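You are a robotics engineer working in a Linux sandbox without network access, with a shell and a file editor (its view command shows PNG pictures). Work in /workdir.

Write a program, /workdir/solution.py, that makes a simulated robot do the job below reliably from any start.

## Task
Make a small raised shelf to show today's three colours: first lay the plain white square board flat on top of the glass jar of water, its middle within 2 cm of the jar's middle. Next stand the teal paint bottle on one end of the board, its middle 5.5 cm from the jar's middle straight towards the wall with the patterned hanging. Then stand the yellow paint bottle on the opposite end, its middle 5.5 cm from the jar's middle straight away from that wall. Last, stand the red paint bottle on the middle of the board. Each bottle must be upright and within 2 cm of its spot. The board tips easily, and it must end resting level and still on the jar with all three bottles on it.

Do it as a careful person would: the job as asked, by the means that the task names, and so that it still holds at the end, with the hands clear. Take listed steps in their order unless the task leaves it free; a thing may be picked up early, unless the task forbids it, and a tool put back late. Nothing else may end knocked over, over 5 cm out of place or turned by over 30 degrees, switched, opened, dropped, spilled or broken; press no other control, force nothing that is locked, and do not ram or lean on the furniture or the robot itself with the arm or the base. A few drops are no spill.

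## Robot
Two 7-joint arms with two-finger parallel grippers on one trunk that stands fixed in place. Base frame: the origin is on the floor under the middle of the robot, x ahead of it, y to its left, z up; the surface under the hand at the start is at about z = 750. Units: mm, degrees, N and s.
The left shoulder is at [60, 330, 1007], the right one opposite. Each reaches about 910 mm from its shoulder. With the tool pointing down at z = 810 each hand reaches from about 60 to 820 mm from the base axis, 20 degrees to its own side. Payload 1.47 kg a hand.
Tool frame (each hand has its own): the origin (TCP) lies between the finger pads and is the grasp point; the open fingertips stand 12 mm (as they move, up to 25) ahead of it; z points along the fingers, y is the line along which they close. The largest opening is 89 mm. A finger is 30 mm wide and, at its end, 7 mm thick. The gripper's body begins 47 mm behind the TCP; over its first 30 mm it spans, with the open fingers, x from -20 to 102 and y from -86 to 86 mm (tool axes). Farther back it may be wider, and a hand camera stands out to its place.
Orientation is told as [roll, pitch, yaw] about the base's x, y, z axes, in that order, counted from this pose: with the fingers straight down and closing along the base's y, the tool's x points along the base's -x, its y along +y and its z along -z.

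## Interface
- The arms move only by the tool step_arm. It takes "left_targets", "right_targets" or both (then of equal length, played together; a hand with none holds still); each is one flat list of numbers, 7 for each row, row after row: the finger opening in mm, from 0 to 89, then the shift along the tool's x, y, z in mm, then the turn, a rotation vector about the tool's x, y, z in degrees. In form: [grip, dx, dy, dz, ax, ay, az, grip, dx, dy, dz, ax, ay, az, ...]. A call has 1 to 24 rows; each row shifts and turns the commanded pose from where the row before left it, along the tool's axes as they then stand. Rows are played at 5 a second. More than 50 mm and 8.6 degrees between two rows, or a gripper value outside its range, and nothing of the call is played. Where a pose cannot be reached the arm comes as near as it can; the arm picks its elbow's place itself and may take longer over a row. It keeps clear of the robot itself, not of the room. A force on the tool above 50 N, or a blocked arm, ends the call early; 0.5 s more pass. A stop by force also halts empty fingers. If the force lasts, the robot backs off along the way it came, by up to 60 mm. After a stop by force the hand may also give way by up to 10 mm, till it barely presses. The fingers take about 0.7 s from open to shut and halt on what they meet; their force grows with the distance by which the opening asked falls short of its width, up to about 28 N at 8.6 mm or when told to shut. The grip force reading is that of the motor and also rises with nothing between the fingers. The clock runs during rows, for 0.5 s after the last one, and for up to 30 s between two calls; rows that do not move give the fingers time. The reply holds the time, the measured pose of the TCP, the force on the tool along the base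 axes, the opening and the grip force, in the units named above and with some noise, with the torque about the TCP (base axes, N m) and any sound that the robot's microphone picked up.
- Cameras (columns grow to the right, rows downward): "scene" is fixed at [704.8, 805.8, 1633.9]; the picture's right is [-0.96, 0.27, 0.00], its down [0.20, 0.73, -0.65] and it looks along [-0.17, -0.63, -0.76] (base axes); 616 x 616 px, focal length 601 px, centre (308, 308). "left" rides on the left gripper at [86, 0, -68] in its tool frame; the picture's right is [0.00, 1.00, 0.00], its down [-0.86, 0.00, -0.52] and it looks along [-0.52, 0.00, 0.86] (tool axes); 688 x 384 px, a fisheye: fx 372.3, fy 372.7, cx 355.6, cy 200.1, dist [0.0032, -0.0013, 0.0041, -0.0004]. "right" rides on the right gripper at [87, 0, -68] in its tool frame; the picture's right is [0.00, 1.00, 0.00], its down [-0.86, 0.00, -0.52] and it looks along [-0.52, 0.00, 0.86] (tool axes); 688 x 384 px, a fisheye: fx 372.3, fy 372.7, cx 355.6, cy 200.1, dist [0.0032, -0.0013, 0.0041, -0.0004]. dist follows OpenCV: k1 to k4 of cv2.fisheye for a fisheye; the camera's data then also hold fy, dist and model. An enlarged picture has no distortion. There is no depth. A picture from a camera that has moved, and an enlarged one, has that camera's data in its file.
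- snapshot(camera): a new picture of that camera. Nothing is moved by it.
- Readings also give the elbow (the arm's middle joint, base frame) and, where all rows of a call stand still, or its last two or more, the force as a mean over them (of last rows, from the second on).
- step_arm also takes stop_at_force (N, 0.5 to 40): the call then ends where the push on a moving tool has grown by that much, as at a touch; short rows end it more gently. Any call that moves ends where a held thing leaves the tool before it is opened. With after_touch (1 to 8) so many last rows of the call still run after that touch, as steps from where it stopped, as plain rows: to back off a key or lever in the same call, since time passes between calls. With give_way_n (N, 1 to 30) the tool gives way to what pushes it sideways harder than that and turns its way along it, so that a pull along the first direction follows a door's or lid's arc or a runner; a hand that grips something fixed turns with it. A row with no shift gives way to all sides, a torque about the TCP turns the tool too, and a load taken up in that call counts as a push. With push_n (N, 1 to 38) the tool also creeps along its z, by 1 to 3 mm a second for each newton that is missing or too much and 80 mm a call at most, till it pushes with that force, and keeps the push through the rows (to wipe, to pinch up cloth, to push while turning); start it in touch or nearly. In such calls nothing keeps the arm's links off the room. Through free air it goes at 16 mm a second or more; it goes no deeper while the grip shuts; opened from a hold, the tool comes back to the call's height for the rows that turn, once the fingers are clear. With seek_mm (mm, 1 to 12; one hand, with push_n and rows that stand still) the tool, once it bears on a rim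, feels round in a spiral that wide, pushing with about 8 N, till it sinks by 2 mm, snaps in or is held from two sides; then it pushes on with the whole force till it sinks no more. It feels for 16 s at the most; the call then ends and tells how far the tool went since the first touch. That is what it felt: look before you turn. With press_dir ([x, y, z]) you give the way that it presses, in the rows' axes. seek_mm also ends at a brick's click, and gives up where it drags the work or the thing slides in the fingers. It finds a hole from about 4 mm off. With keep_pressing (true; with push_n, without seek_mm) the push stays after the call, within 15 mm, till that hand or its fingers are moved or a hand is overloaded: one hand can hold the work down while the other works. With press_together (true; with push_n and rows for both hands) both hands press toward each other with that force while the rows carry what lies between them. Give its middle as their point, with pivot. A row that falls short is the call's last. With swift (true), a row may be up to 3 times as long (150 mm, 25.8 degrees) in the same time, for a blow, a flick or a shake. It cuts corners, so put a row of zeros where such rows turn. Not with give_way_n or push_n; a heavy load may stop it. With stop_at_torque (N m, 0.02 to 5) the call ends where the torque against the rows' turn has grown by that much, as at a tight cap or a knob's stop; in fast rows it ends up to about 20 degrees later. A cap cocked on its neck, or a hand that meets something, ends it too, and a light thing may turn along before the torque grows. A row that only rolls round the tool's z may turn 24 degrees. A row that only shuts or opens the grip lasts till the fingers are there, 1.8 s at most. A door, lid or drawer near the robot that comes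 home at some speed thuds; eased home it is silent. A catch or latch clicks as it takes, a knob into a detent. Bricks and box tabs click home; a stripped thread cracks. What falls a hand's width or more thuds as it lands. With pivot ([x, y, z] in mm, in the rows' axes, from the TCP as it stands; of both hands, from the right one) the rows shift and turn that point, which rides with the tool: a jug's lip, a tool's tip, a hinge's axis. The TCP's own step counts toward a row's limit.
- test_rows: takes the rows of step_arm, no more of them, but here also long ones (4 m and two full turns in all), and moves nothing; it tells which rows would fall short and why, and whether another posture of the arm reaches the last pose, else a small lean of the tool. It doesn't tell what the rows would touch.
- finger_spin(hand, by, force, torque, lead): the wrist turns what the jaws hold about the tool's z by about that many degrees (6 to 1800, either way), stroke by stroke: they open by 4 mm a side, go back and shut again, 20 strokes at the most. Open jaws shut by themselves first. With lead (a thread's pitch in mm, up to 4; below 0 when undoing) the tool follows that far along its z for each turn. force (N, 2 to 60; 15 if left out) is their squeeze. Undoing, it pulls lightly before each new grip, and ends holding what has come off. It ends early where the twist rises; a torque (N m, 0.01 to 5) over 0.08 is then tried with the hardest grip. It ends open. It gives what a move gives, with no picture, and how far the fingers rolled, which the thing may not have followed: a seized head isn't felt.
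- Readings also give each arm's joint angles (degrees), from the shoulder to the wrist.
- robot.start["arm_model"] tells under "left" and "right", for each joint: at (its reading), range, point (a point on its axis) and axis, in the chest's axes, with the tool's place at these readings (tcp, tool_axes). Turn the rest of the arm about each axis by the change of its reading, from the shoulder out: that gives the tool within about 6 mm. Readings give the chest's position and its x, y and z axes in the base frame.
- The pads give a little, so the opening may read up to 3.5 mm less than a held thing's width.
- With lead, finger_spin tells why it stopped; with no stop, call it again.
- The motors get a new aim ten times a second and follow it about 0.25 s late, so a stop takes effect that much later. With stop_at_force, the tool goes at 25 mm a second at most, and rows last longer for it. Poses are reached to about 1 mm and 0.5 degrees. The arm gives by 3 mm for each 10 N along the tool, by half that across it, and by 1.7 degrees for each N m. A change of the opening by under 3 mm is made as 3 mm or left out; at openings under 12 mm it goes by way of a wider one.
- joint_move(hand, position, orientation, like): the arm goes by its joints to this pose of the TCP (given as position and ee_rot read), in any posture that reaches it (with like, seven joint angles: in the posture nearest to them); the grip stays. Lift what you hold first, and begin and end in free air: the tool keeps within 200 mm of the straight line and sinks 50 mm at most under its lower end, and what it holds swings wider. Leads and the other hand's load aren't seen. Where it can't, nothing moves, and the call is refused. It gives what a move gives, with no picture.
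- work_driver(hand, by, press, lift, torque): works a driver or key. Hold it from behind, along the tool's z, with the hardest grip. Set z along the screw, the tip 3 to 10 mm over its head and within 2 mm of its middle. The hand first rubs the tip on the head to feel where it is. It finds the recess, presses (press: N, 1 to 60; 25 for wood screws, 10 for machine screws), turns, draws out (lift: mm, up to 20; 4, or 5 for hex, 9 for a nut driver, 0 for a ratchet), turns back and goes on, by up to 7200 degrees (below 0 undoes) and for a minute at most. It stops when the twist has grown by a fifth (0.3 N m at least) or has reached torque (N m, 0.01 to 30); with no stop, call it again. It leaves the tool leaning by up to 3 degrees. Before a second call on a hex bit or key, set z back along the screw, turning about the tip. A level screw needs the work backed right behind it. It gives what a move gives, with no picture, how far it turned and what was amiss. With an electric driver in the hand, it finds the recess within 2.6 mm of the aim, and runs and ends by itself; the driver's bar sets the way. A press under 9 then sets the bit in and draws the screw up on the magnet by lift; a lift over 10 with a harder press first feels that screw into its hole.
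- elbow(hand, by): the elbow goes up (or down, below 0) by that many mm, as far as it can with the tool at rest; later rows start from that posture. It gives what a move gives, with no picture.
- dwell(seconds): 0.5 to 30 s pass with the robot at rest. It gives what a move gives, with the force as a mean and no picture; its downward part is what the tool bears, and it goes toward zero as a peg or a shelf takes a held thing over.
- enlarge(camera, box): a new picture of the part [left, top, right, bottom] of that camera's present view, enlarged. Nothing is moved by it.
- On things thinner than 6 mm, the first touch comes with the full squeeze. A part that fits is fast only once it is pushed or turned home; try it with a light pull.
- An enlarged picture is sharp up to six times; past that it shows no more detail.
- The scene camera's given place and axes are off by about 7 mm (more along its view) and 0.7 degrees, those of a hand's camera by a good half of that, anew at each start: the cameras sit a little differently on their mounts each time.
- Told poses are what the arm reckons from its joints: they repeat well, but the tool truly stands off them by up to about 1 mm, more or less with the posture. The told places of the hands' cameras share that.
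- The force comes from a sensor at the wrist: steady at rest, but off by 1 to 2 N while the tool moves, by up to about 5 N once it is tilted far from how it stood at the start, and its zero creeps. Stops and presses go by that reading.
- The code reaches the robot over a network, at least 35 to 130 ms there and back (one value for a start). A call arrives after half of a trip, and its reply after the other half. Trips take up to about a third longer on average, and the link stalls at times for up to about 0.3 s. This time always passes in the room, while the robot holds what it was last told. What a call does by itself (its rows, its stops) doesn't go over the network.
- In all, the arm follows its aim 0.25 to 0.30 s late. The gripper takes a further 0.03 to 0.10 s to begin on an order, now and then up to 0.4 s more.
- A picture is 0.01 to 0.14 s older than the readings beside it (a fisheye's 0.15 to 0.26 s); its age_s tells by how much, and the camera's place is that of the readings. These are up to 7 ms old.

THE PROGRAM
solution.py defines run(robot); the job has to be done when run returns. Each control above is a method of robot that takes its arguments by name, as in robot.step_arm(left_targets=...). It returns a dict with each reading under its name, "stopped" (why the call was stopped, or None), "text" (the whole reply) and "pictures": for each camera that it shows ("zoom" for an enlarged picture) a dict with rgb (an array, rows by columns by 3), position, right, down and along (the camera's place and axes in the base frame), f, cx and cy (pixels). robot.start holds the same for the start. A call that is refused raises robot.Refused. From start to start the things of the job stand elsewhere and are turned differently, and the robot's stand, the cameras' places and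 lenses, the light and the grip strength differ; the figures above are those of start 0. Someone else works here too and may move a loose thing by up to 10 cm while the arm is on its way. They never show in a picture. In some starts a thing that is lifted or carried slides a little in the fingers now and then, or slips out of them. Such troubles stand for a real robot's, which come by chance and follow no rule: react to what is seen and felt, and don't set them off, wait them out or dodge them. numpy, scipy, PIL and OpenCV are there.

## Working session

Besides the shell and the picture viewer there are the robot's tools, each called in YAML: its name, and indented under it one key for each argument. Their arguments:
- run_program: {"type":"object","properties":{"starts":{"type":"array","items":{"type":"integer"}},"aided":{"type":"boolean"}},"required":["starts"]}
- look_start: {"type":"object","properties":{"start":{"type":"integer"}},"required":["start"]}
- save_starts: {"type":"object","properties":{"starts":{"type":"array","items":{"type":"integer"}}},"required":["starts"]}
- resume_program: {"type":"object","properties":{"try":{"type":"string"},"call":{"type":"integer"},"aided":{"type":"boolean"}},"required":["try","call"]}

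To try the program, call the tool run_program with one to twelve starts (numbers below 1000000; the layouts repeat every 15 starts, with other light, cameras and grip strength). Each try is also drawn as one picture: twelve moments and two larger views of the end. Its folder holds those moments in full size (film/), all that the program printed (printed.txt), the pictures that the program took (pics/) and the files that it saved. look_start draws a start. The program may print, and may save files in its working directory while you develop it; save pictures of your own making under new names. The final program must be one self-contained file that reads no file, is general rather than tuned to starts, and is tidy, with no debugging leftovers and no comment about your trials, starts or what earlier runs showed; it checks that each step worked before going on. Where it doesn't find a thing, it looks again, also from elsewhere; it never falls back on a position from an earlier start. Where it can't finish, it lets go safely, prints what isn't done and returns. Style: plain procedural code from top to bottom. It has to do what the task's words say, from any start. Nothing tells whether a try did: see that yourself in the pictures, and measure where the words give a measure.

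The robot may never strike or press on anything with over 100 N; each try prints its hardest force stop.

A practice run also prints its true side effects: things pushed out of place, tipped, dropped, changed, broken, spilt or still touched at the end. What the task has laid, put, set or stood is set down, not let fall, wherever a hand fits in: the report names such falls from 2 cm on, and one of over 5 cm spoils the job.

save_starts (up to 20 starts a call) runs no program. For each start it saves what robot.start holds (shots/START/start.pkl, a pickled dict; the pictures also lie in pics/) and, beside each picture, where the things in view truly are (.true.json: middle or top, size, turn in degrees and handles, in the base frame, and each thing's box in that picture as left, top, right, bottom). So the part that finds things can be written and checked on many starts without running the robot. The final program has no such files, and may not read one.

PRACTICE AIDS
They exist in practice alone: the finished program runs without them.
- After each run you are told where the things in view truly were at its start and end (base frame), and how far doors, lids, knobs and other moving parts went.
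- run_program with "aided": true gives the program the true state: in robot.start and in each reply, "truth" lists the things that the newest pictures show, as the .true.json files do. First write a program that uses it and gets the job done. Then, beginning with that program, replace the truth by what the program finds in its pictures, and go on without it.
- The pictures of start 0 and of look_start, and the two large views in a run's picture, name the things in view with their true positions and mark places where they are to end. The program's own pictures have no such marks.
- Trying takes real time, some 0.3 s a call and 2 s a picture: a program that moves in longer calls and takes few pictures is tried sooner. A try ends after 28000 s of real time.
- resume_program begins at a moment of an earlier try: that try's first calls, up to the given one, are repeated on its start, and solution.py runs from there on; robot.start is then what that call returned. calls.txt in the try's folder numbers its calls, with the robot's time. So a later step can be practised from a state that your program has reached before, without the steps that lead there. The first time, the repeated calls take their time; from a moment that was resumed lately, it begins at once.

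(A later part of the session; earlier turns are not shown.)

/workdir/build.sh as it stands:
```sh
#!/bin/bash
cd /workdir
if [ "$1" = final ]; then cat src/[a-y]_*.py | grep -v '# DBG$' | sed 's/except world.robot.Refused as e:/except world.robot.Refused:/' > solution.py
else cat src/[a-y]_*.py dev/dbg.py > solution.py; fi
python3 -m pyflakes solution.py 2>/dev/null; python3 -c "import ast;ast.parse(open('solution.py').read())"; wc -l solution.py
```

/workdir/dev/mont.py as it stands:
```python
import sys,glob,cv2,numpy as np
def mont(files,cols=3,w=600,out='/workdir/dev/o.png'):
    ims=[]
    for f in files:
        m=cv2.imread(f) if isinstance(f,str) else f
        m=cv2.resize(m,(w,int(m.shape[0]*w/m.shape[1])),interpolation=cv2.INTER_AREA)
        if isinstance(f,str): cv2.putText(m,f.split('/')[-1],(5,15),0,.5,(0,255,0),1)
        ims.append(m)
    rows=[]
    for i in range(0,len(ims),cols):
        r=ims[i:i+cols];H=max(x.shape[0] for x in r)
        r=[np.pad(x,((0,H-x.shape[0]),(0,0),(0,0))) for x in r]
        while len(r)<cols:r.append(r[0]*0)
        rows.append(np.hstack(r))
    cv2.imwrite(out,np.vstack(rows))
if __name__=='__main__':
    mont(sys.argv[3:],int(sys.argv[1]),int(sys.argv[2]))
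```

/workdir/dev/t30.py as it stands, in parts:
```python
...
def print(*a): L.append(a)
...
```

run_program:
  starts: [31214,29,46,54]
  aided: true

```text
start 31214: the program ran to its end; ended at 528 s after 254 calls; force stops 0; side effects: none; picture: runs/027_start31214/film.png
truly, at the start (base frame, mm): practice canvas board middle [367.0, 276.0, 752.0], turned -14.0 degrees; rinse jar middle [414.0, 110.0, 796.0], turned -90.0 degrees; teal paint bottle middle [787.0, -379.0, 793.0], turned -172.0 degrees; yellow paint bottle middle [819.0, -442.0, 793.0], turned -133.0 degrees; red paint bottle middle [715.0, -443.0, 793.0], turned 156.0 degrees; wheel head middle [585.0, 270.0, 789.0], turned to -0.0 degrees (shut 0.0, open 360.0); banding wheel middle [585.0, 270.0, 765.0], turned -90.0 degrees; butterfly painting middle [637.0, -303.0, 758.0], turned -90.0 degrees; long dotting tool middle [689.0, -161.0, 764.0], turned -83.0 degrees; black-tipped pen cap middle [706.0, 298.0, 755.0], turned 84.0 degrees; sponge middle [760.0, 220.0, 766.0]; red paint flip lid middle [715.0, -442.0, 845.0], turned to -0.0 degrees (shut 0.0, open 150.0); red paint bottle cap middle [715.0, -443.0, 832.0], turned 156.0 degrees
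truly, at the end (base frame, mm): practice canvas board middle [410.0, 109.0, 844.0], turned -33.0 degrees; rinse jar middle [414.0, 110.0, 796.0], turned -90.0 degrees; teal paint bottle middle [461.0, 111.0, 889.0], turned -127.0 degrees; yellow paint bottle middle [357.0, 111.0, 889.0], turned -97.0 degrees; red paint bottle middle [408.0, 115.0, 889.0], turned -174.0 degrees; half-done ring painting middle [380.0, 460.0, 752.0], turned -90.0 degrees; yellow paint flip lid middle [357.0, 111.0, 942.0], turned to -0.0 degrees (shut 0.0, open 150.0); red paint flip lid middle [408.0, 115.0, 942.0], turned to -0.0 degrees (shut 0.0, open 150.0); yellow paint bottle cap middle [357.0, 111.0, 929.0], turned -97.0 degrees; red paint bottle cap middle [408.0, 115.0, 929.0], turned -174.0 degrees; teal paint flip lid middle [461.0, 110.0, 942.0], turned to -0.0 degrees (shut 0.0, open 150.0); teal paint bottle cap middle [461.0, 111.0, 929.0], turned -127.0 degrees; wheel head middle [585.0, 270.0, 789.0], turned to -0.0 degrees (shut 0.0, open 360.0); gesso pump middle [709.0, 585.0, 923.0], slid to -0.0 (shut 0.0, open 13.0); banding wheel middle [585.0, 270.0, 765.0], turned -90.0 degrees
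truly, parts that move: wheel head turns from 0 (shut) to 360 (open) degrees: -0 at the start, -0 to -0 on the way, -0 at the end; red paint flip lid turns from 0 (shut) to 150 (open) degrees: -0 at the start, -0 to 1 on the way, -0 at the end; gesso pump slides from 0 (shut) to 13 (open) mm: -0 at the start, -0 to -0 on the way, -0 at the end; teal paint flip lid turns from 0 (shut) to 150 (open) degrees: -0 at the start, -0 to -0 on the way, -0 at the end; yellow paint flip lid turns from 0 (shut) to 150 (open) degrees: -0 at the start, -0 to -0 on the way, -0 at the end
FORCED jar lost
The shelf stands.

start 29: the program ran to its end; ended at 463 s after 233 calls; force stops 0; side effects: none; picture: runs/027_start29/film.png
truly, at the start (base frame, mm): practice canvas board middle [367.0, 276.0, 752.0], turned -14.0 degrees; rinse jar middle [414.0, 110.0, 796.0], turned -90.0 degrees; teal paint bottle middle [787.0, -379.0, 793.0], turned -172.0 degrees; yellow paint bottle middle [819.0, -442.0, 793.0], turned -133.0 degrees; red paint bottle middle [715.0, -443.0, 793.0], turned 156.0 degrees; butterfly painting middle [637.0, -303.0, 758.0], turned -90.0 degrees; red paint flip lid middle [715.0, -442.0, 845.0], turned to -0.0 degrees (shut 0.0, open 150.0); red paint bottle cap middle [715.0, -443.0, 832.0], turned 156.0 degrees; teal paint flip lid middle [787.0, -379.0, 845.0], turned to -0.0 degrees (shut 0.0, open 150.0); teal paint bottle cap middle [787.0, -379.0, 832.0], turned -172.0 degrees; orange-tipped pen middle [685.0, -459.0, 755.0], turned 164.0 degrees; long dotting tool middle [689.0, -161.0, 764.0], turned -83.0 degrees; blue-tipped pen middle [757.0, -244.0, 755.0], turned 105.0 degrees; blue-tipped pen cap middle [770.0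, -297.0, 755.0], turned 105.0 degrees; yellow paint flip lid middle [819.0, -442.0, 845.0], turned to -0.0 degrees (shut 0.0, open 150.0); yellow paint bottle cap middle [819.0, -442.0, 832.0], turned -133.0 degrees
truly, at the end (base frame, mm): practice canvas board middle [408.0, 110.0, 844.0], turned -34.0 degrees; rinse jar middle [414.0, 110.0, 796.0], turned -90.0 degrees; teal paint bottle middle [462.0, 107.0, 889.0], turned -128.0 degrees; yellow paint bottle middle [358.0, 107.0, 889.0], turned -148.0 degrees; red paint bottle middle [412.0, 108.0, 889.0], turned -175.0 degrees; half-done ring painting middle [380.0, 460.0, 752.0], turned -90.0 degrees; yellow paint flip lid middle [357.0, 107.0, 942.0], turned to -0.0 degrees (shut 0.0, open 150.0); red paint flip lid middle [412.0, 108.0, 942.0], turned to -0.0 degrees (shut 0.0, open 150.0); yellow paint bottle cap middle [358.0, 107.0, 929.0], turned -148.0 degrees; red paint bottle cap middle [412.0, 108.0, 929.0], turned -175.0 degrees; teal paint flip lid middle [462.0, 107.0, 942.0], turned to -0.0 degrees (shut 0.0, open 150.0); teal paint bottle cap middle [462.0, 107.0, 929.0], turned -128.0 degrees; wheel head middle [585.0, 270.0, 789.0], turned to -0.0 degrees (shut 0.0, open 360.0); gesso pump middle [709.0, 585.0, 923.0], slid to -0.0 (shut 0.0, open 13.0); banding wheel middle [585.0, 270.0, 765.0], turned -90.0 degrees
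truly, parts that move: red paint flip lid turns from 0 (shut) to 150 (open) degrees: -0 at the start, -0 to -0 on the way, -0 at the end; teal paint flip lid turns from 0 (shut) to 150 (open) degrees: -0 at the start, -0 to -0 on the way, -0 at the end; yellow paint flip lid turns from 0 (shut) to 150 (open) degrees: -0 at the start, -0 to -0 on the way, -0 at the end; wheel head turns from 0 (shut) to 360 (open) degrees: -0 at the start, -0 to -0 on the way, -0 at the end; gesso pump slides from 0 (shut) to 13 (open) mm: -0 at the start, -0 to -0 on the way, -0 at the end
FORCED jar lost
The shelf stands.

start 46: the program ran to its end; ended at 450 s after 230 calls; force stops 0; side effects: none; picture: runs/027_start46/film.png
truly, at the start (base frame, mm): practice canvas board middle [798.0, 200.0, 752.0], turned -167.0 degrees; rinse jar middle [638.0, 103.0, 796.0], turned -135.0 degrees; teal paint bottle middle [819.0, -294.0, 793.0], turned 143.0 degrees; yellow paint bottle middle [798.0, -361.0, 793.0], turned -178.0 degrees; red paint bottle middle [723.0, -288.0, 793.0], turned 111.0 degrees; red paint flip lid middle [724.0, -288.0, 845.0], turned to -0.0 degrees (shut 0.0, open 150.0); red paint bottle cap middle [723.0, -288.0, 832.0], turned 111.0 degrees; rose window painting middle [627.0, -388.0, 758.0], turned -138.0 degrees; orange-tipped pen middle [690.0, -278.0, 755.0], turned 119.0 degrees
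truly, at the end (base frame, mm): practice canvas board middle [633.0, 106.0, 844.0], turned -166.0 degrees; rinse jar middle [638.0, 103.0, 796.0], turned -135.0 degrees; teal paint bottle middle [673.0, 71.0, 889.0], turned -110.0 degrees; yellow paint bottle middle [601.0, 141.0, 889.0], turned 123.0 degrees; red paint bottle middle [637.0, 108.0, 889.0], turned 125.0 degrees; rubber stamp middle [474.0, -658.0, 913.0], turned -125.0 degrees; mount-board title card middle [371.0, -725.0, 881.0], turned -139.0 degrees; yellow paint flip lid middle [601.0, 141.0, 942.0], turned to -0.0 degrees (shut 0.0, open 150.0); yellow paint bottle cap middle [601.0, 141.0, 929.0], turned 123.0 degrees; ink pad lid middle [463.0, -788.0, 894.0], turned to -0.0 degrees (shut 0.0, open 175.0); rose window painting middle [627.0, -388.0, 758.0], turned -138.0 degrees; ink pad middle [463.0, -788.0, 886.0], turned -135.0 degrees; red paint flip lid middle [638.0, 108.0, 942.0], turned to 0.0 degrees (shut 0.0, open 150.0)
truly, parts that move: red paint flip lid turns from 0 (shut) to 150 (open) degrees: -0 at the start, -0 to -0 on the way, 0 at the end; ink pad lid turns from 0 (shut) to 175 (open) degrees: -0 at the start, -0 to -0 on the way, -0 at the end; teal paint flip lid turns from 0 (shut) to 150 (open) degrees: -0 at the start, -0 to -0 on the way, -0 at the end; yellow paint flip lid turns from 0 (shut) to 150 (open) degrees: -0 at the start, -0 to -0 on the way, -0 at the end; tool drawer slides from 0 (shut) to 300 (open) mm: 0 at the start, 0 to 0 on the way, 0 at the end; wheel head turns from 0 (shut) to 360 (open) degrees: -0 at the start, -0 to -0 on the way, -0 at the end
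FORCED jar lost
The shelf stands.

start 54: the program ran to its end; ended at 462 s after 232 calls; force stops 0; side effects: none; picture: runs/027_start54/film.png
truly, at the start (base frame, mm): practice canvas board middle [449.0, 244.0, 752.0], turned 147.0 degrees; rinse jar middle [312.0, -159.0, 796.0], turned -90.0 degrees; teal paint bottle middle [837.0, -329.0, 793.0], turned -172.0 degrees; yellow paint bottle middle [869.0, -392.0, 793.0], turned -133.0 degrees; red paint bottle middle [765.0, -393.0, 793.0], turned 156.0 degrees; butterfly painting middle [687.0, -253.0, 758.0], turned -90.0 degrees; red paint flip lid middle [765.0, -392.0, 845.0], turned to -0.0 degrees (shut 0.0, open 150.0); red paint bottle cap middle [765.0, -393.0, 832.0], turned 156.0 degrees; orange-tipped pen middle [735.0, -409.0, 755.0], turned 164.0 degrees
truly, at the end (base frame, mm): practice canvas board middle [307.0, -157.0, 844.0], turned -136.0 degrees; rinse jar middle [312.0, -159.0, 796.0], turned -90.0 degrees; teal paint bottle middle [359.0, -161.0, 889.0], turned 97.0 degrees; yellow paint bottle middle [255.0, -159.0, 889.0], turned -164.0 degrees; red paint bottle middle [309.0, -160.0, 889.0], turned -145.0 degrees; teal paint flip lid middle [359.0, -161.0, 942.0], turned to -0.0 degrees (shut 0.0, open 150.0); red paint flip lid middle [309.0, -160.0, 942.0], turned to -0.0 degrees (shut 0.0, open 150.0); teal paint bottle cap middle [359.0, -161.0, 929.0], turned 97.0 degrees; red paint bottle cap middle [309.0, -160.0, 929.0], turned -145.0 degrees; yellow paint flip lid middle [255.0, -158.0, 942.0], turned to -0.0 degrees (shut 0.0, open 150.0); yellow paint bottle cap middle [255.0, -159.0, 929.0], turned -164.0 degrees; half-done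 ring painting middle [430.0, 510.0, 752.0], turned -90.0 degrees; wheel head middle [635.0, 320.0, 789.0], turned to -0.0 degrees (shut 0.0, open 360.0); banding wheel middle [635.0, 320.0, 765.0], turned -90.0 degrees
truly, parts that move: red paint flip lid turns from 0 (shut) to 150 (open) degrees: -0 at the start, -0 to -0 on the way, -0 at the end; wheel head turns from 0 (shut) to 360 (open) degrees: -0 at the start, -0 to -0 on the way, -0 at the end; gesso pump slides from 0 (shut) to 13 (open) mm: -0 at the start, -0 to -0 on the way, -0 at the end; teal paint flip lid turns from 0 (shut) to 150 (open) degrees: -0 at the start, -0 to -0 on the way, -0 at the end; yellow paint flip lid turns from 0 (shut) to 150 (open) degrees: -0 at the start, -0 to -0 on the way, -0 at the end
FORCED jar lost
The shelf stands.
```

```bash
cd /workdir && for r in runs/027_*; do echo "#### $r"; grep -v '^enter\|jar?' $r/log.txt | grep '^==\|truth\|FORCED\|no room\|Trying\|STOP\|SOUND\|plan\|release\|came\|^jar\|held board' | cut -c1-130 | sed 's/\.0\b//g'; done
```

```text
#### runs/027_start29
jar 1.01
== board 52
jar 1.31
jar 1.3
   truth board [367, 276, 752] -> [248, -248, 752] tilt 0 call 64
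jar 1.29
== board 138.5
jar 1.3
   truth board [248, -248, 752] -> [410, 113, 905] tilt 0 call 81
held board 1.04 [-1.5  0.9  0.   0.8]
jar 1.11
   truth board [410, 113, 904] -> [407, 110, 844] tilt 0 call 87
held board 1.05 [-0.6 -0.6  0.  -0.5]
FORCED jar lost
held board 0.99 [-0.9 -2.1  0.  -0.5]
jar 1.05
== teal 198.3
plan teal right 54 40 4.6 [461.4 107.2 846. ]
   truth teal [787, -379, 793] -> [465, 108, 961] tilt 1 call 120
   truth teal [465, 108, 961] -> [462, 107, 900] tilt 0 call 125
release 31.2 [47, 52, 58] [-0.6, -0.4, 0.5]
   truth teal [462, 107, 899] -> [462, 108, 889] tilt 0 call 138
== yellow 268.4
plan yellow right 62 25 3.9 [357.4 107.6 846. ]
   truth yellow [819, -442, 793] -> [358, 109, 1040] tilt 1 call 157
   truth yellow [358, 109, 1040] -> [358, 107, 899] tilt 0 call 162
release 28.8 [47, 52, 58] [-1.1, -1.2, 3.9]
came along 28.8
   truth yellow [358, 107, 899] -> [358, 107, 945] tilt 1 call 176
   truth yellow [358, 107, 945] -> [358, 107, 898] tilt 1 call 181
release 28.8 [47, 52, 58] [0.2, 0, 0.2]
   truth yellow [358, 107, 898] -> [358, 107, 889] tilt 0 call 194
== red 375.6
plan red right 62 25 5 [409.4 107.4 846. ]
   truth red [715, -443, 793] -> [412, 109, 1042] tilt 0 call 212
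   truth red [412, 109, 1042] -> [410, 107, 899] tilt 0 call 217
release 28.8 [47, 52, 58] [-0.5, 0.4, 0.5]
   truth red [410, 107, 899] -> [412, 108, 889] tilt 0 call 230
#### runs/027_start31214
jar 0.95
== board 52.5
jar 1.27
jar 1.21
   truth board [367, 276, 752] -> [249, -147, 752] tilt 0 call 63
== board 131.2
jar 1.35
   truth board [249, -147, 752] -> [250, -244, 752] tilt 0 call 84
== board 188.4
   truth board [250, -244, 752] -> [410, 112, 905] tilt 0 call 101
held board 1.03 [ 2.1 -0.9  0.  -0.5]
jar 1.06
   truth board [410, 112, 905] -> [410, 110, 844] tilt 0 call 107
held board 1.06 [-0.6  0.   0.   0. ]
FORCED jar lost
held board 0.97 [-0.6 -0.9  0.   0. ]
jar 0.96
== teal 249.9
plan teal right 54 40 4.4 [461.9 110.3 846. ]
   truth teal [787, -379, 793] -> [463, 110, 963] tilt 0 call 140
   truth teal [463, 110, 963] -> [461, 111, 900] tilt 1 call 145
release 31.1 [47, 52, 58] [-0.1, -0.9, -0.1]
   truth teal [461, 111, 900] -> [461, 111, 889] tilt 0 call 158
== yellow 323.9
plan yellow right 54 25 4 [357.9 110.3 846. ]
   truth yellow [819, -442, 793] -> [357, 109, 1057] tilt 1 call 177
   truth yellow [357, 109, 1057] -> [358, 110, 899] tilt 1 call 182
release 30.4 [47, 52, 58] [-0.5, -1.2, 3.9]
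came along 30.4
   truth yellow [358, 110, 899] -> [359, 111, 960] tilt 1 call 196
   truth yellow [359, 111, 960] -> [357, 111, 898] tilt 1 call 201
release 30.1 [47, 52, 58] [0.1, -0.6, 0]
   truth yellow [357, 111, 898] -> [357, 111, 889] tilt 0 call 214
== red 441
plan red right 62 25 5 [409.9 110.3 846. ]
   truth red [715, -443, 793] -> [417, 111, 1039] tilt 1 call 233
   truth red [417, 111, 1039] -> [410, 110, 899] tilt 1 call 238
release 28.4 [47, 52, 58] [0.2, -0.5, -0.2]
   truth red [410, 110, 899] -> [408, 115, 889] tilt 0 call 251
#### runs/027_start46
jar 1
== board 51.8
jar 1.36
   truth board [798, 200, 752] -> [651, 304, 752] tilt 0 call 61
jar 1.35
== board 116.9
jar 1.09
   truth board [651, 304, 752] -> [637, 104, 907] tilt 0 call 78
held board 1.01 [ 2.1 -0.6  0.  -0.5]
jar 1.26
   truth board [637, 104, 908] -> [634, 105, 844] tilt 0 call 84
held board 1.04 [0.  0.  0.  0.5]
FORCED jar lost
held board 0.89 [-0.6  0.   0.   0.5]
jar 1.26
== teal 179.2
plan teal right 62 40 5.8 [671.9  69.1 846. ]
   truth teal [819, -294, 793] -> [672, 70, 947] tilt 1 call 118
   truth teal [672, 70, 947] -> [671, 69, 899] tilt 1 call 123
release 29.6 [47, 52, 58] [0.9, 0.2, 0.4]
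   truth teal [671, 69, 899] -> [672, 69, 889] tilt 0 call 137
== yellow 249.9
plan yellow right 54 40 4.3 [598.2 142.5 846. ]
   truth yellow [798, -361, 793] -> [601, 142, 1060] tilt 0 call 155
   truth yellow [601, 142, 1060] -> [600, 142, 899] tilt 1 call 160
release 30 [47, 52, 58] [-0.2, 0.1, 3.4]
came along 30
   truth yellow [600, 142, 899] -> [600, 142, 962] tilt 1 call 174
   truth yellow [600, 142, 962] -> [600, 142, 899] tilt 1 call 179
release 30 [47, 52, 58] [0, 0, 0.4]
   truth yellow [600, 142, 899] -> [601, 141, 889] tilt 0 call 192
== red 358.6
plan red right 94 40 9.7 [635.1 105.8 846. ]
   truth red [723, -288, 793] -> [637, 106, 1018] tilt 2 call 210
   truth red [637, 106, 1018] -> [636, 107, 899] tilt 3 call 215
release 30 [47, 52, 58] [0.3, 0.1, -0.1]
   truth red [636, 107, 899] -> [637, 108, 889] tilt 0 call 228
#### runs/027_start54
jar 0.89
== board 53.4
   truth board [449, 244, 752] -> [458, -199, 752] tilt 0 call 62
jar 1.21
== board 125.2
jar 1.11
   truth board [458, -199, 752] -> [306, -158, 906] tilt 0 call 79
held board 0.93 [-0.9  0.   0.   0. ]
jar 1.03
   truth board [306, -158, 906] -> [307, -158, 845] tilt 1 call 85
held board 1.03 [0. 0. 0. 0.]
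FORCED jar lost
held board 0.83 [ 0.6 -0.6  0.   0. ]
jar 1
== teal 185.4
plan teal right 54 25 4.2 [ 359.4 -160.3  846. ]
   truth teal [837, -329, 793] -> [360, -161, 961] tilt 0 call 118
   truth teal [360, -161, 961] -> [359, -162, 897] tilt 1 call 123
release 30.8 [47, 52, 58] [-0.7, 0.5, 0.9]
   truth teal [359, -162, 897] -> [359, -161, 889] tilt 0 call 136
== yellow 259.4
plan yellow right 62 40 5.7 [ 255.4 -160.1  846. ]
   truth yellow [869, -392, 793] -> [257, -160, 1044] tilt 1 call 155
   truth yellow [257, -160, 1044] -> [256, -161, 897] tilt 0 call 160
release 29.5 [47, 52, 58] [-1.9, -0.1, 7]
came along 29.5
   truth yellow [256, -161, 897] -> [256, -161, 947] tilt 0 call 174
   truth yellow [256, -161, 947] -> [257, -161, 897] tilt 2 call 179
release 29.5 [47, 52, 58] [-0.6, 0.6, 1.3]
   truth yellow [257, -161, 897] -> [255, -159, 889] tilt 0 call 192
== red 371.6
plan red right 62 25 6.3 [ 307.4 -160.2  846. ]
   truth red [765, -393, 793] -> [308, -162, 1042] tilt 0 call 211
   truth red [308, -162, 1042] -> [309, -160, 897] tilt 1 call 216
release 29.2 [47, 52, 58] [-0.1, -0.1, 0.5]
   truth red [309, -160, 897] -> [309, -160, 889] tilt 0 call 229
```

```bash
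cd /workdir && rm -rf src_v6 && cp -r src src_v6 && ./build.sh final && cp solution.py dev/final_v6.py && md5sum solution.py && awk 'length>120{print FILENAME": "FNR": "length}' solution.py; grep -c 'DBG\|dbg\|open(\|pickle\|truth' solution.py; python3 -c "print([s%15 for s in (40109,41220,42331,43442,44553,45664,46775,47886)])"
```

```text
1854 solution.py
64645dc6ae2cf56d77cce14a26b975ce  solution.py
0
[14, 0, 1, 2, 3, 4, 5, 6]
```

run_program:
  starts: [40109,41220,42331,43442,44553,45664,46775,47886]

```text
start 40109: the program ran to its end; ended at 410 s after 210 calls; force stops 0; side effects: none; picture: runs/028_start40109/film.png
truly, at the start (base frame, mm): practice canvas board middle [367.0, 276.0, 752.0], turned -14.0 degrees; rinse jar middle [414.0, 110.0, 796.0], turned -90.0 degrees; teal paint bottle middle [787.0, -379.0, 793.0], turned -172.0 degrees; yellow paint bottle middle [819.0, -442.0, 793.0], turned -133.0 degrees; red paint bottle middle [715.0, -443.0, 793.0], turned 156.0 degrees; butterfly painting middle [637.0, -303.0, 758.0], turned -90.0 degrees; red paint flip lid middle [715.0, -442.0, 845.0], turned to -0.0 degrees (shut 0.0, open 150.0); red paint bottle cap middle [715.0, -443.0, 832.0], turned 156.0 degrees; long dotting tool middle [689.0, -161.0, 764.0], turned -83.0 degrees; orange-tipped pen middle [685.0, -459.0, 755.0], turned 164.0 degrees; teal paint flip lid middle [787.0, -379.0, 845.0], turned to -0.0 degrees (shut 0.0, open 150.0); teal paint bottle cap middle [787.0, -379.0, 832.0], turned -172.0 degrees; blue-tipped pen middle [757.0, -244.0, 755.0], turned 105.0 degrees; blue-tipped pen cap middle [770.0, -297.0, 755.0], turned 105.0 degrees; wheel head middle [585.0, 270.0, 789.0], turned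 to -0.0 degrees (shut 0.0, open 360.0); orange-tipped pen cap middle [739.0, -473.0, 755.0], turned 164.0 degrees
truly, at the end (base frame, mm): practice canvas board middle [409.0, 109.0, 844.0], turned -34.0 degrees; rinse jar middle [414.0, 110.0, 796.0], turned -90.0 degrees; teal paint bottle middle [459.0, 111.0, 889.0], turned -147.0 degrees; yellow paint bottle middle [357.0, 111.0, 889.0], turned -117.0 degrees; red paint bottle middle [409.0, 111.0, 889.0], turned -142.0 degrees; half-done ring painting middle [380.0, 460.0, 752.0], turned -90.0 degrees; yellow paint flip lid middle [357.0, 111.0, 942.0], turned to -0.0 degrees (shut 0.0, open 150.0); yellow paint bottle cap middle [357.0, 111.0, 929.0], turned -117.0 degrees; red paint flip lid middle [409.0, 111.0, 942.0], turned to -0.0 degrees (shut 0.0, open 150.0); red paint bottle cap middle [409.0, 111.0, 929.0], turned -142.0 degrees; teal paint flip lid middle [459.0, 110.0, 942.0], turned to -0.0 degrees (shut 0.0, open 150.0); teal paint bottle cap middle [459.0, 110.0, 929.0], turned -147.0 degrees; wheel head middle [585.0, 270.0, 789.0], turned to -0.0 degrees (shut 0.0, open 360.0); gesso pump middle [709.0, 585.0, 923.0], slid to -0.0 (shut 0.0, open 13.0); banding wheel middle [585.0, 270.0, 765.0], turned -90.0 degrees
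truly, parts that move: red paint flip lid turns from 0 (shut) to 150 (open) degrees: -0 at the start, -0 to -0 on the way, -0 at the end; teal paint flip lid turns from 0 (shut) to 150 (open) degrees: -0 at the start, -0 to -0 on the way, -0 at the end; wheel head turns from 0 (shut) to 360 (open) degrees: -0 at the start, -0 to -0 on the way, -0 at the end; gesso pump slides from 0 (shut) to 13 (open) mm: -0 at the start, -0 to -0 on the way, -0 at the end; yellow paint flip lid turns from 0 (shut) to 150 (open) degrees: -0 at the start, -0 to -0 on the way, -0 at the end
The shelf stands.

start 41220: the program ran to its end; ended at 488 s after 241 calls; force stops 0; side effects: none; picture: runs/028_start41220/film.png
truly, at the start (base frame, mm): practice canvas board middle [873.0, 203.0, 752.0], turned -141.0 degrees; rinse jar middle [802.0, 31.0, 796.0], turned -135.0 degrees; teal paint bottle middle [784.0, -330.0, 793.0], turned 143.0 degrees; yellow paint bottle middle [762.0, -397.0, 793.0], turned -178.0 degrees; red paint bottle middle [688.0, -324.0, 793.0], turned 111.0 degrees; red paint flip lid middle [688.0, -323.0, 845.0], turned to -0.0 degrees (shut 0.0, open 150.0); red paint bottle cap middle [688.0, -324.0, 832.0], turned 111.0 degrees; yellow paint flip lid middle [762.0, -396.0, 845.0], turned to -0.0 degrees (shut 0.0, open 150.0); rose window painting middle [591.0, -424.0, 758.0], turned -138.0 degrees; yellow paint bottle cap middle [762.0, -397.0, 832.0], turned -178.0 degrees; teal paint flip lid middle [784.0, -329.0, 845.0], turned to -0.0 degrees (shut 0.0, open 150.0); orange-tipped pen middle [655.0, -314.0, 755.0], turned 119.0 degrees; teal paint bottle cap middle [784.0, -330.0, 832.0], turned 143.0 degrees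; orange-tipped pen cap middle [683.0, -361.0, 755.0], turned 119.0 degrees; short dotting tool middle [709.0, -526.0, 754.0], turned -17.0 degrees; rubber stamp middle [439.0, -693.0, 913.0], turned -125.0 degrees
truly, at the end (base frame, mm): practice canvas board middle [799.0, 33.0, 844.0], turned -176.0 degrees; rinse jar middle [802.0, 31.0, 796.0], turned -135.0 degrees; teal paint bottle middle [837.0, -4.0, 889.0], turned -156.0 degrees; yellow paint bottle middle [763.0, 68.0, 889.0], turned 137.0 degrees; red paint bottle middle [800.0, 33.0, 889.0], turned 173.0 degrees; rubber stamp middle [439.0, -693.0, 913.0], turned -125.0 degrees; mount-board title card middle [336.0, -760.0, 881.0], turned -139.0 degrees; rose window painting middle [591.0, -424.0, 758.0], turned -138.0 degrees
truly, parts that move: red paint flip lid turns from 0 (shut) to 150 (open) degrees: -0 at the start, -0 to -0 on the way, 0 at the end; yellow paint flip lid turns from 0 (shut) to 150 (open) degrees: -0 at the start, -0 to -0 on the way, -0 at the end; teal paint flip lid turns from 0 (shut) to 150 (open) degrees: -0 at the start, -0 to -0 on the way, -0 at the end; tool drawer slides from 0 (shut) to 300 (open) mm: 0 at the start, 0 to 0 on the way, 0 at the end; wheel head turns from 0 (shut) to 360 (open) degrees: -0 at the start, -0 to -0 on the way, -0 at the end
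The shelf stands.

start 42331: the program ran to its end; ended at 403 s after 204 calls; force stops 0; side effects: none; picture: runs/028_start42331/film.png
truly, at the start (base frame, mm): practice canvas board middle [798.0, 200.0, 752.0], turned -167.0 degrees; rinse jar middle [638.0, 103.0, 796.0], turned -135.0 degrees; teal paint bottle middle [819.0, -294.0, 793.0], turned 143.0 degrees; yellow paint bottle middle [798.0, -361.0, 793.0], turned -178.0 degrees; red paint bottle middle [723.0, -288.0, 793.0], turned 111.0 degrees; red paint flip lid middle [724.0, -288.0, 845.0], turned to -0.0 degrees (shut 0.0, open 150.0); red paint bottle cap middle [723.0, -288.0, 832.0], turned 111.0 degrees; orange-tipped pen middle [690.0, -278.0, 755.0], turned 119.0 degrees; rose window painting middle [627.0, -388.0, 758.0], turned -138.0 degrees; butterfly painting middle [767.0, -134.0, 758.0], turned -135.0 degrees; orange-tipped pen cap middle [719.0, -326.0, 755.0], turned 119.0 degrees; teal paint flip lid middle [819.0, -294.0, 845.0], turned to -0.0 degrees (shut 0.0, open 150.0)
truly, at the end (base frame, mm): practice canvas board middle [636.0, 105.0, 844.0], turned -168.0 degrees; rinse jar middle [638.0, 103.0, 796.0], turned -135.0 degrees; teal paint bottle middle [673.0, 67.0, 889.0], turned -171.0 degrees; yellow paint bottle middle [599.0, 142.0, 889.0], turned 122.0 degrees; red paint bottle middle [632.0, 103.0, 889.0], turned -176.0 degrees; rubber stamp middle [474.0, -658.0, 913.0], turned -125.0 degrees; mount-board title card middle [371.0, -725.0, 881.0], turned -139.0 degrees; yellow paint flip lid middle [599.0, 142.0, 942.0], turned to -0.0 degrees (shut 0.0, open 150.0); yellow paint bottle cap middle [599.0, 142.0, 929.0],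 turned 122.0 degrees; rose window painting middle [627.0, -388.0, 758.0], turned -138.0 degrees; ink pad lid middle [463.0, -788.0, 894.0], turned to -0.0 degrees (shut 0.0, open 175.0); ink pad middle [463.0, -788.0, 886.0], turned -135.0 degrees; red paint flip lid middle [632.0, 103.0, 942.0], turned to -0.0 degrees (shut 0.0, open 150.0)
truly, parts that move: red paint flip lid turns from 0 (shut) to 150 (open) degrees: -0 at the start, -0 to 0.1 on the way, -0 at the end; teal paint flip lid turns from 0 (shut) to 150 (open) degrees: -0 at the start, -0 to -0 on the way, -0 at the end; ink pad lid turns from 0 (shut) to 175 (open) degrees: -0 at the start, -0 to -0 on the way, -0 at the end; yellow paint flip lid turns from 0 (shut) to 150 (open) degrees: -0 at the start, -0 to -0 on the way, -0 at the end; tool drawer slides from 0 (shut) to 300 (open) mm: 0 at the start, 0 to 0 on the way, 0 at the end; wheel head turns from 0 (shut) to 360 (open) degrees: -0 at the start, -0 to -0 on the way, -0 at the end
The shelf stands.

start 43442: the program ran to its end; ended at 427 s after 213 calls; force stops 0; side effects: none; picture: runs/028_start43442/film.png
truly, at the start (base frame, mm): practice canvas board middle [740.0, 192.0, 752.0], turned 57.0 degrees; rinse jar middle [557.0, 139.0, 796.0], turned -135.0 degrees; teal paint bottle middle [784.0, -330.0, 793.0], turned 143.0 degrees; yellow paint bottle middle [762.0, -397.0, 793.0], turned -178.0 degrees; red paint bottle middle [688.0, -324.0, 793.0], turned 111.0 degrees; red paint flip lid middle [688.0, -323.0, 845.0], turned to -0.0 degrees (shut 0.0, open 150.0); red paint bottle cap middle [688.0, -324.0, 832.0], turned 111.0 degrees; teal paint flip lid middle [784.0, -329.0,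 845.0], turned to -0.0 degrees (shut 0.0, open 150.0); orange-tipped pen middle [655.0, -314.0, 755.0], turned 119.0 degrees; teal paint bottle cap middle [784.0, -330.0, 832.0], turned 143.0 degrees; yellow paint flip lid middle [762.0, -396.0, 845.0], turned to -0.0 degrees (shut 0.0, open 150.0); yellow paint bottle cap middle [762.0, -397.0, 832.0], turned -178.0 degrees; orange-tipped pen cap middle [683.0, -361.0, 755.0], turned 119.0 degrees; butterfly painting middle [732.0, -170.0, 758.0], turned -135.0 degrees; rose window painting middle [591.0, -424.0, 758.0], turned -138.0 degrees; blue-tipped pen cap middle [829.0, -260.0, 755.0], turned 60.0 degrees
truly, at the end (base frame, mm): practice canvas board middle [554.0, 142.0, 844.0], turned 71.0 degrees; rinse jar middle [557.0, 139.0, 796.0], turned -135.0 degrees; teal paint bottle middle [590.0, 104.0, 889.0], turned -100.0 degrees; yellow paint bottle middle [518.0, 177.0, 889.0], turned 144.0 degrees; red paint bottle middle [552.0, 141.0, 889.0], turned -86.0 degrees; yellow paint flip lid middle [518.0, 178.0, 942.0], turned to -0.0 degrees (shut 0.0, open 150.0); yellow paint bottle cap middle [518.0, 177.0, 929.0], turned 144.0 degrees; rubber stamp middle [439.0, -693.0, 913.0], turned -125.0 degrees; red paint flip lid middle [551.0, 141.0, 942.0], turned to -0.0 degrees (shut 0.0, open 150.0); red paint bottle cap middle [552.0, 141.0, 929.0], turned -86.0 degrees; mount-board title card middle [336.0, -760.0, 881.0], turned -139.0 degrees; rose window painting middle [591.0, -424.0, 758.0], turned -138.0 degrees; teal paint flip lid middle [590.0, 103.0, 942.0], turned to -0.0 degrees (shut 0.0, open 150.0); teal paint bottle cap middle [590.0, 104.0, 929.0], turned -100.0 degrees
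truly, parts that move: red paint flip lid turns from 0 (shut) to 150 (open) degrees: -0 at the start, -0 to -0 on the way, -0 at the end; teal paint flip lid turns from 0 (shut) to 150 (open) degrees: -0 at the start, -0 to -0 on the way, -0 at the end; yellow paint flip lid turns from 0 (shut) to 150 (open) degrees: -0 at the start, -0 to -0 on the way, -0 at the end; tool drawer slides from 0 (shut) to 300 (open) mm: 0 at the start, 0 to 0 on the way, 0 at the end; wheel head turns from 0 (shut) to 360 (open) degrees: -0 at the start, -0 to -0 on the way, -0 at the end
The shelf stands.

start 44553: the program ran to its end; ended at 392 s after 205 calls; force stops 0; side effects: none; picture: runs/028_start44553/film.png
truly, at the start (base frame, mm): practice canvas board middle [817.0, 366.0, 752.0], turned 141.0 degrees; rinse jar middle [575.0, 180.0, 796.0], turned -135.0 degrees; teal paint bottle middle [819.0, -294.0, 793.0], turned 143.0 degrees; yellow paint bottle middle [798.0, -361.0, 793.0], turned -178.0 degrees; red paint bottle middle [723.0, -288.0, 793.0], turned 111.0 degrees; red paint flip lid middle [724.0, -288.0, 845.0], turned to -0.0 degrees (shut 0.0, open 150.0); red paint bottle cap middle [723.0, -288.0, 832.0], turned 111.0 degrees; orange-tipped pen middle [690.0, -278.0, 755.0], turned 119.0 degrees; rose window painting middle [627.0, -388.0, 758.0], turned -138.0 degrees; orange-tipped pen cap middle [719.0, -326.0, 755.0], turned 119.0 degrees; butterfly painting middle [767.0, -134.0, 758.0], turned -135.0 degrees
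truly, at the end (base frame, mm): practice canvas board middle [571.0, 184.0, 844.0], turned 122.0 degrees; rinse jar middle [575.0, 180.0, 796.0], turned -135.0 degrees; teal paint bottle middle [609.0, 144.0, 889.0], turned -107.0 degrees; yellow paint bottle middle [535.0, 219.0, 889.0], turned 155.0 degrees; red paint bottle middle [570.0, 182.0, 889.0], turned -145.0 degrees; yellow paint flip lid middle [534.0, 219.0, 942.0], turned to -0.0 degrees (shut 0.0, open 150.0); yellow paint bottle cap middle [535.0, 219.0, 929.0], turned 155.0 degrees; rubber stamp middle [474.0, -658.0, 913.0], turned -125.0 degrees; red paint flip lid middle [570.0, 183.0, 942.0], turned to 0.0 degrees (shut 0.0, open 150.0); red paint bottle cap middle [570.0, 182.0, 929.0], turned -145.0 degrees; mount-board title card middle [371.0, -725.0, 881.0], turned -139.0 degrees; teal paint flip lid middle [609.0, 144.0, 942.0], turned to -0.0 degrees (shut 0.0, open 150.0); teal paint bottle cap middle [609.0, 144.0, 929.0], turned -107.0 degrees; ink pad lid middle [463.0, -788.0, 894.0], turned to -0.0 degrees (shut 0.0, open 175.0); rose window painting middle [627.0, -388.0, 758.0], turned -138.0 degrees; ink pad middle [463.0, -788.0, 886.0], turned -135.0 degrees
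truly, parts that move: red paint flip lid turns from 0 (shut) to 150 (open) degrees: -0 at the start, -0 to -0 on the way, 0 at the end; ink pad lid turns from 0 (shut) to 175 (open) degrees: -0 at the start, -0 to -0 on the way, -0 at the end; teal paint flip lid turns from 0 (shut) to 150 (open) degrees: -0 at the start, -0 to -0 on the way, -0 at the end; yellow paint flip lid turns from 0 (shut) to 150 (open) degrees: -0 at the start, -0 to -0 on the way, -0 at the end; tool drawer slides from 0 (shut) to 300 (open) mm: 0 at the start, 0 to 0 on the way, 0 at the end; wheel head turns from 0 (shut) to 360 (open) degrees: -0 at the start, -0 to -0 on the way, -0 at the end
The shelf stands.

start 45664: the program ran to its end; ended at 511 s after 259 calls; force stops 0; side effects: none; picture: runs/028_start45664/film.png
truly, at the start (base frame, mm): practice canvas board middle [706.0, 172.0, 752.0], turned -16.0 degrees; rinse jar middle [744.0, -32.0, 796.0], turned -135.0 degrees; teal paint bottle middle [749.0, -365.0, 793.0], turned 143.0 degrees; yellow paint bottle middle [727.0, -432.0, 793.0], turned -178.0 degrees; red paint bottle middle [653.0, -359.0, 793.0], turned 111.0 degrees; red paint flip lid middle [653.0, -359.0, 845.0], turned to -0.0 degrees (shut 0.0, open 150.0); red paint bottle cap middle [653.0, -359.0, 832.0], turned 111.0 degrees; rose window painting middle [556.0, -459.0, 758.0], turned -138.0 degrees; orange-tipped pen middle [620.0, -349.0, 755.0], turned 119.0 degrees; orange-tipped pen cap middle [648.0, -397.0, 755.0], turned 119.0 degrees; yellow paint flip lid middle [727.0, -432.0, 845.0], turned to -0.0 degrees (shut 0.0, open 150.0); teal paint flip lid middle [748.0, -365.0, 845.0], turned to -0.0 degrees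 (shut 0.0, open 150.0); yellow paint bottle cap middle [727.0, -432.0, 832.0], turned -178.0 degrees; teal paint bottle cap middle [749.0, -365.0, 832.0], turned 143.0 degrees; butterfly painting middle [696.0, -205.0, 758.0], turned -135.0 degrees; short dotting tool middle [673.0, -561.0, 754.0], turned -17.0 degrees
truly, at the end (base frame, mm): practice canvas board middle [741.0, -31.0, 844.0], turned -16.0 degrees; rinse jar middle [744.0, -32.0, 796.0], turned -135.0 degrees; teal paint bottle middle [779.0, -67.0, 889.0], turned -142.0 degrees; yellow paint bottle middle [705.0, 7.0, 889.0], turned 123.0 degrees; red paint bottle middle [743.0, -29.0, 889.0], turned 171.0 degrees; rubber stamp middle [403.0, -728.0, 913.0], turned -125.0 degrees; rose window painting middle [556.0, -459.0, 758.0], turned -138.0 degrees; mount-board title card middle [301.0, -795.0, 881.0], turned -139.0 degrees; orange-tipped pen middle [620.0, -349.0, 755.0], turned 119.0 degrees; orange-tipped pen cap middle [648.0, -397.0, 755.0], turned 119.0 degrees
truly, parts that move: red paint flip lid turns from 0 (shut) to 150 (open) degrees: -0 at the start, -0 to 0.2 on the way, 0 at the end; yellow paint flip lid turns from 0 (shut) to 150 (open) degrees: -0 at the start, -0 to -0 on the way, -0 at the end; teal paint flip lid turns from 0 (shut) to 150 (open) degrees: -0 at the start, -0 to -0 on the way, -0 at the end; tool drawer slides from 0 (shut) to 300 (open) mm: 0 at the start, 0 to 0 on the way, 0 at the end; wheel head turns from 0 (shut) to 360 (open) degrees: -0 at the start, -0 to -0 on the way, -0 at the end
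The shelf stands.

start 46775: the program ran to its end; ended at 414 s after 206 calls; force stops 0; side effects: none; picture: runs/028_start46775/film.png
truly, at the start (base frame, mm): practice canvas board middle [428.0, 342.0, 752.0], turned 38.0 degrees; rinse jar middle [600.0, 83.0, 796.0], turned -90.0 degrees; teal paint bottle middle [837.0, -329.0, 793.0], turned -172.0 degrees; yellow paint bottle middle [869.0, -392.0, 793.0], turned -133.0 degrees; red paint bottle middle [765.0, -393.0, 793.0], turned 156.0 degrees; wheel head middle [635.0, 320.0, 789.0], turned to -0.0 degrees (shut 0.0, open 360.0); banding wheel middle [635.0, 320.0, 765.0], turned -90.0 degrees; butterfly painting middle [687.0, -253.0, 758.0], turned -90.0 degrees; long dotting tool middle [739.0, -111.0, 764.0], turned -83.0 degrees; half-done ring painting middle [430.0, 510.0, 752.0], turned -90.0 degrees; black-tipped pen cap middle [756.0, 348.0, 755.0], turned 84.0 degrees; red paint flip lid middle [765.0, -392.0, 845.0], turned to -0.0 degrees (shut 0.0, open 150.0)
truly, at the end (base frame, mm): practice canvas board middle [597.0, 83.0, 844.0], turned 21.0 degrees; rinse jar middle [600.0, 83.0, 796.0], turned -90.0 degrees; teal paint bottle middle [648.0, 86.0, 889.0], turned -164.0 degrees; yellow paint bottle middle [545.0, 86.0, 889.0], turned -118.0 degrees; red paint bottle middle [597.0, 87.0, 889.0], turned -146.0 degrees; half-done ring painting middle [430.0, 510.0, 752.0], turned -90.0 degrees; yellow paint flip lid middle [545.0, 86.0, 942.0], turned to -0.0 degrees (shut 0.0, open 150.0); yellow paint bottle cap middle [545.0, 86.0, 929.0], turned -118.0 degrees; wheel head middle [635.0, 320.0, 789.0], turned to -0.0 degrees (shut 0.0, open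 360.0); red paint flip lid middle [596.0, 87.0, 942.0], turned to -0.0 degrees (shut 0.0, open 150.0); red paint bottle cap middle [597.0, 87.0, 929.0], turned -146.0 degrees
truly, parts that move: wheel head turns from 0 (shut) to 360 (open) degrees: -0 at the start, -0 to -0 on the way, -0 at the end; red paint flip lid turns from 0 (shut) to 150 (open) degrees: -0 at the start, -0 to -0 on the way, -0 at the end; gesso pump slides from 0 (shut) to 13 (open) mm: -0 at the start, -0 to -0 on the way, -0 at the end; teal paint flip lid turns from 0 (shut) to 150 (open) degrees: -0 at the start, -0 to -0 on the way, -0 at the end; yellow paint flip lid turns from 0 (shut) to 150 (open) degrees: -0 at the start, -0 to 0.2 on the way, -0 at the end
The shelf stands.

start 47886: the program ran to its end; ended at 637 s after 344 calls; force stops 0; side effects: paint yellow tipped; picture: runs/028_start47886/film.png
truly, at the start (base frame, mm): practice canvas board middle [716.0, 267.0, 752.0], turned 44.0 degrees; rinse jar middle [709.0, 7.0, 796.0], turned -135.0 degrees; teal paint bottle middle [784.0, -400.0, 793.0], turned 143.0 degrees; yellow paint bottle middle [762.0, -467.0, 793.0], turned -178.0 degrees; red paint bottle middle [688.0, -394.0, 793.0], turned 111.0 degrees; red paint flip lid middle [688.0, -394.0, 845.0], turned to -0.0 degrees (shut 0.0, open 150.0); red paint bottle cap middle [688.0, -394.0, 832.0], turned 111.0 degrees; orange-tipped pen middle [655.0, -384.0, 755.0], turned 119.0 degrees; rose window painting middle [591.0, -495.0, 758.0], turned -138.0 degrees
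truly, at the end (base frame, mm): practice canvas board middle [706.0, 9.0, 844.0], turned 43.0 degrees; rinse jar middle [709.0, 7.0, 796.0], turned -135.0 degrees; teal paint bottle middle [745.0, -29.0, 889.0], turned -170.0 degrees; yellow paint bottle middle [649.0, -10.0, 861.0], turned 152.0 degrees; red paint bottle middle [710.0, 8.0, 889.0], turned 125.0 degrees; rubber stamp middle [439.0, -764.0, 913.0], turned -125.0 degrees; rose window painting middle [591.0, -495.0, 758.0], turned -138.0 degrees
truly, parts that move: red paint flip lid turns from 0 (shut) to 150 (open) degrees: -0 at the start, -0 to 0.1 on the way, -0 at the end; teal paint flip lid turns from 0 (shut) to 150 (open) degrees: -0 at the start, -0 to -0 on the way, -0 at the end; yellow paint flip lid turns from 0 (shut) to 150 (open) degrees: -0 at the start, -0 to -0 on the way, 0 at the end; tool drawer slides from 0 (shut) to 300 (open) mm: 0 at the start, 0 to 0 on the way, 0 at the end; wheel head turns from 0 (shut) to 360 (open) degrees: -0 at the start, -0 to -0 on the way, -0 at the end
Trying again: the yellow bottle was not found.
Looking again: the yellow bottle was not found.
Looking again: the yellow bottle was not found.
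Looking again: the yellow bottle was not found.
Giving up: the things could not be found from anywhere.
Not done: yellow, red.
```

```bash
cd /workdir && sed -n 150,212p runs/028_start47886/calls.txt | awk '{printf "%s:%s:%s  ",$1,$2,$4} NR%9==0{print ""}'; echo; ls runs/028_start47886/pics | grep png | tr '\n' ' ' | cut -c380-1000; ls runs/028_start47886/film
```

```text
150:278.3:snapshot  151:289.7:step_arm  152:290.8:dwell  153:290.9:enlarge  154:291.2:snapshot  155:291.5:snapshot  156:297.4:step_arm  157:299.3:step_arm  158:300.8:step_arm  
159:301.8:step_arm  160:304.5:step_arm  161:307.1:step_arm  162:309.0:step_arm  163:311.2:joint_move  164:313.1:joint_move  165:314.2:dwell  166:314.3:enlarge  167:314.7:snapshot  
168:318.6:joint_move  169:338.3:step_arm  170:340.7:joint_move  171:340.8:test_rows  172:341.9:dwell  173:342.0:snapshot  174:344.4:step_arm  175:345.5:dwell  176:345.6:snapshot  
177:348.9:step_arm  178:351.0:step_arm  179:352.4:step_arm  180:355.1:test_rows  181:359.0:step_arm  182:362.0:joint_move  183:363.1:dwell  184:363.2:enlarge  185:363.6:snapshot  
186:363.8:snapshot  187:374.4:step_arm  188:375.5:dwell  189:375.6:enlarge  190:376.0:snapshot  191:376.2:snapshot  192:380.5:step_arm  193:382.2:step_arm  194:383.7:step_arm  
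195:384.7:step_arm  196:386.8:step_arm  197:389.4:step_arm  198:391.3:step_arm  199:393.7:joint_move  200:397.3:joint_move  201:398.4:dwell  202:398.5:enlarge  203:398.9:snapshot  
204:399.2:snapshot  205:414.6:joint_move  206:417.0:joint_move  207:418.1:dwell  208:418.2:snapshot  209:420.5:joint_move  210:421.6:dwell  211:421.7:snapshot  212:423.9:joint_move  

eft.png 105_right.png 111_zoom.png 112_left.png 113_right.png 121_right.png 124_right.png 135_zoom.png 136_left.png 137_right.png 141_zoom.png 142_left.png 143_right.png 156_zoom.png 157_left.png 164_right.png 167_right.png 176_zoom.png 177_left.png 178_right.png 182_zoom.png 183_left.png 184_right.png 196_zoom.png 197_left.png 204_right.png 207_right.png 216_zoom.png 217_left.png 218_right.png 221_zoom.png 222_left.png 223_right.png 235_zoom.png 236_left.png 237_right.png 242_left.png 245_left.png 248_left.png 251_left.png 254_left.png 257_left.png 261_left.png 266_right.png 269_right.png 272_right.png 275_right.
00_0s.png
01_24s.png
02_47s.png
03_95s.png
04_122s.png
05_154s.png
06_215s.png
07_267s.png
08_359s.png
09_462s.png
10_560s.png
11_637s.png
```

```bash
cd /workdir && python3 - <<'E'
import cv2,sys
sys.path.insert(0,'dev')
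from mont import mont
ims=[]
for n in '216_zoom 217_left 218_right 221_zoom 222_left 223_right 235_zoom 236_left 197_left'.split():
    im=cv2.imread(f'runs/028_start47886/pics/{n}.png')
    if 'zoom' in n:
        h=im.shape[0];im=im[int(h*.2):int(h*.2+h*384/688)]
    cv2.putText(im,n,(5,20),0,.7,(0,255,0),2);ims.append(im)
mont(ims,3,600)
E
```

```text
(no output)
```

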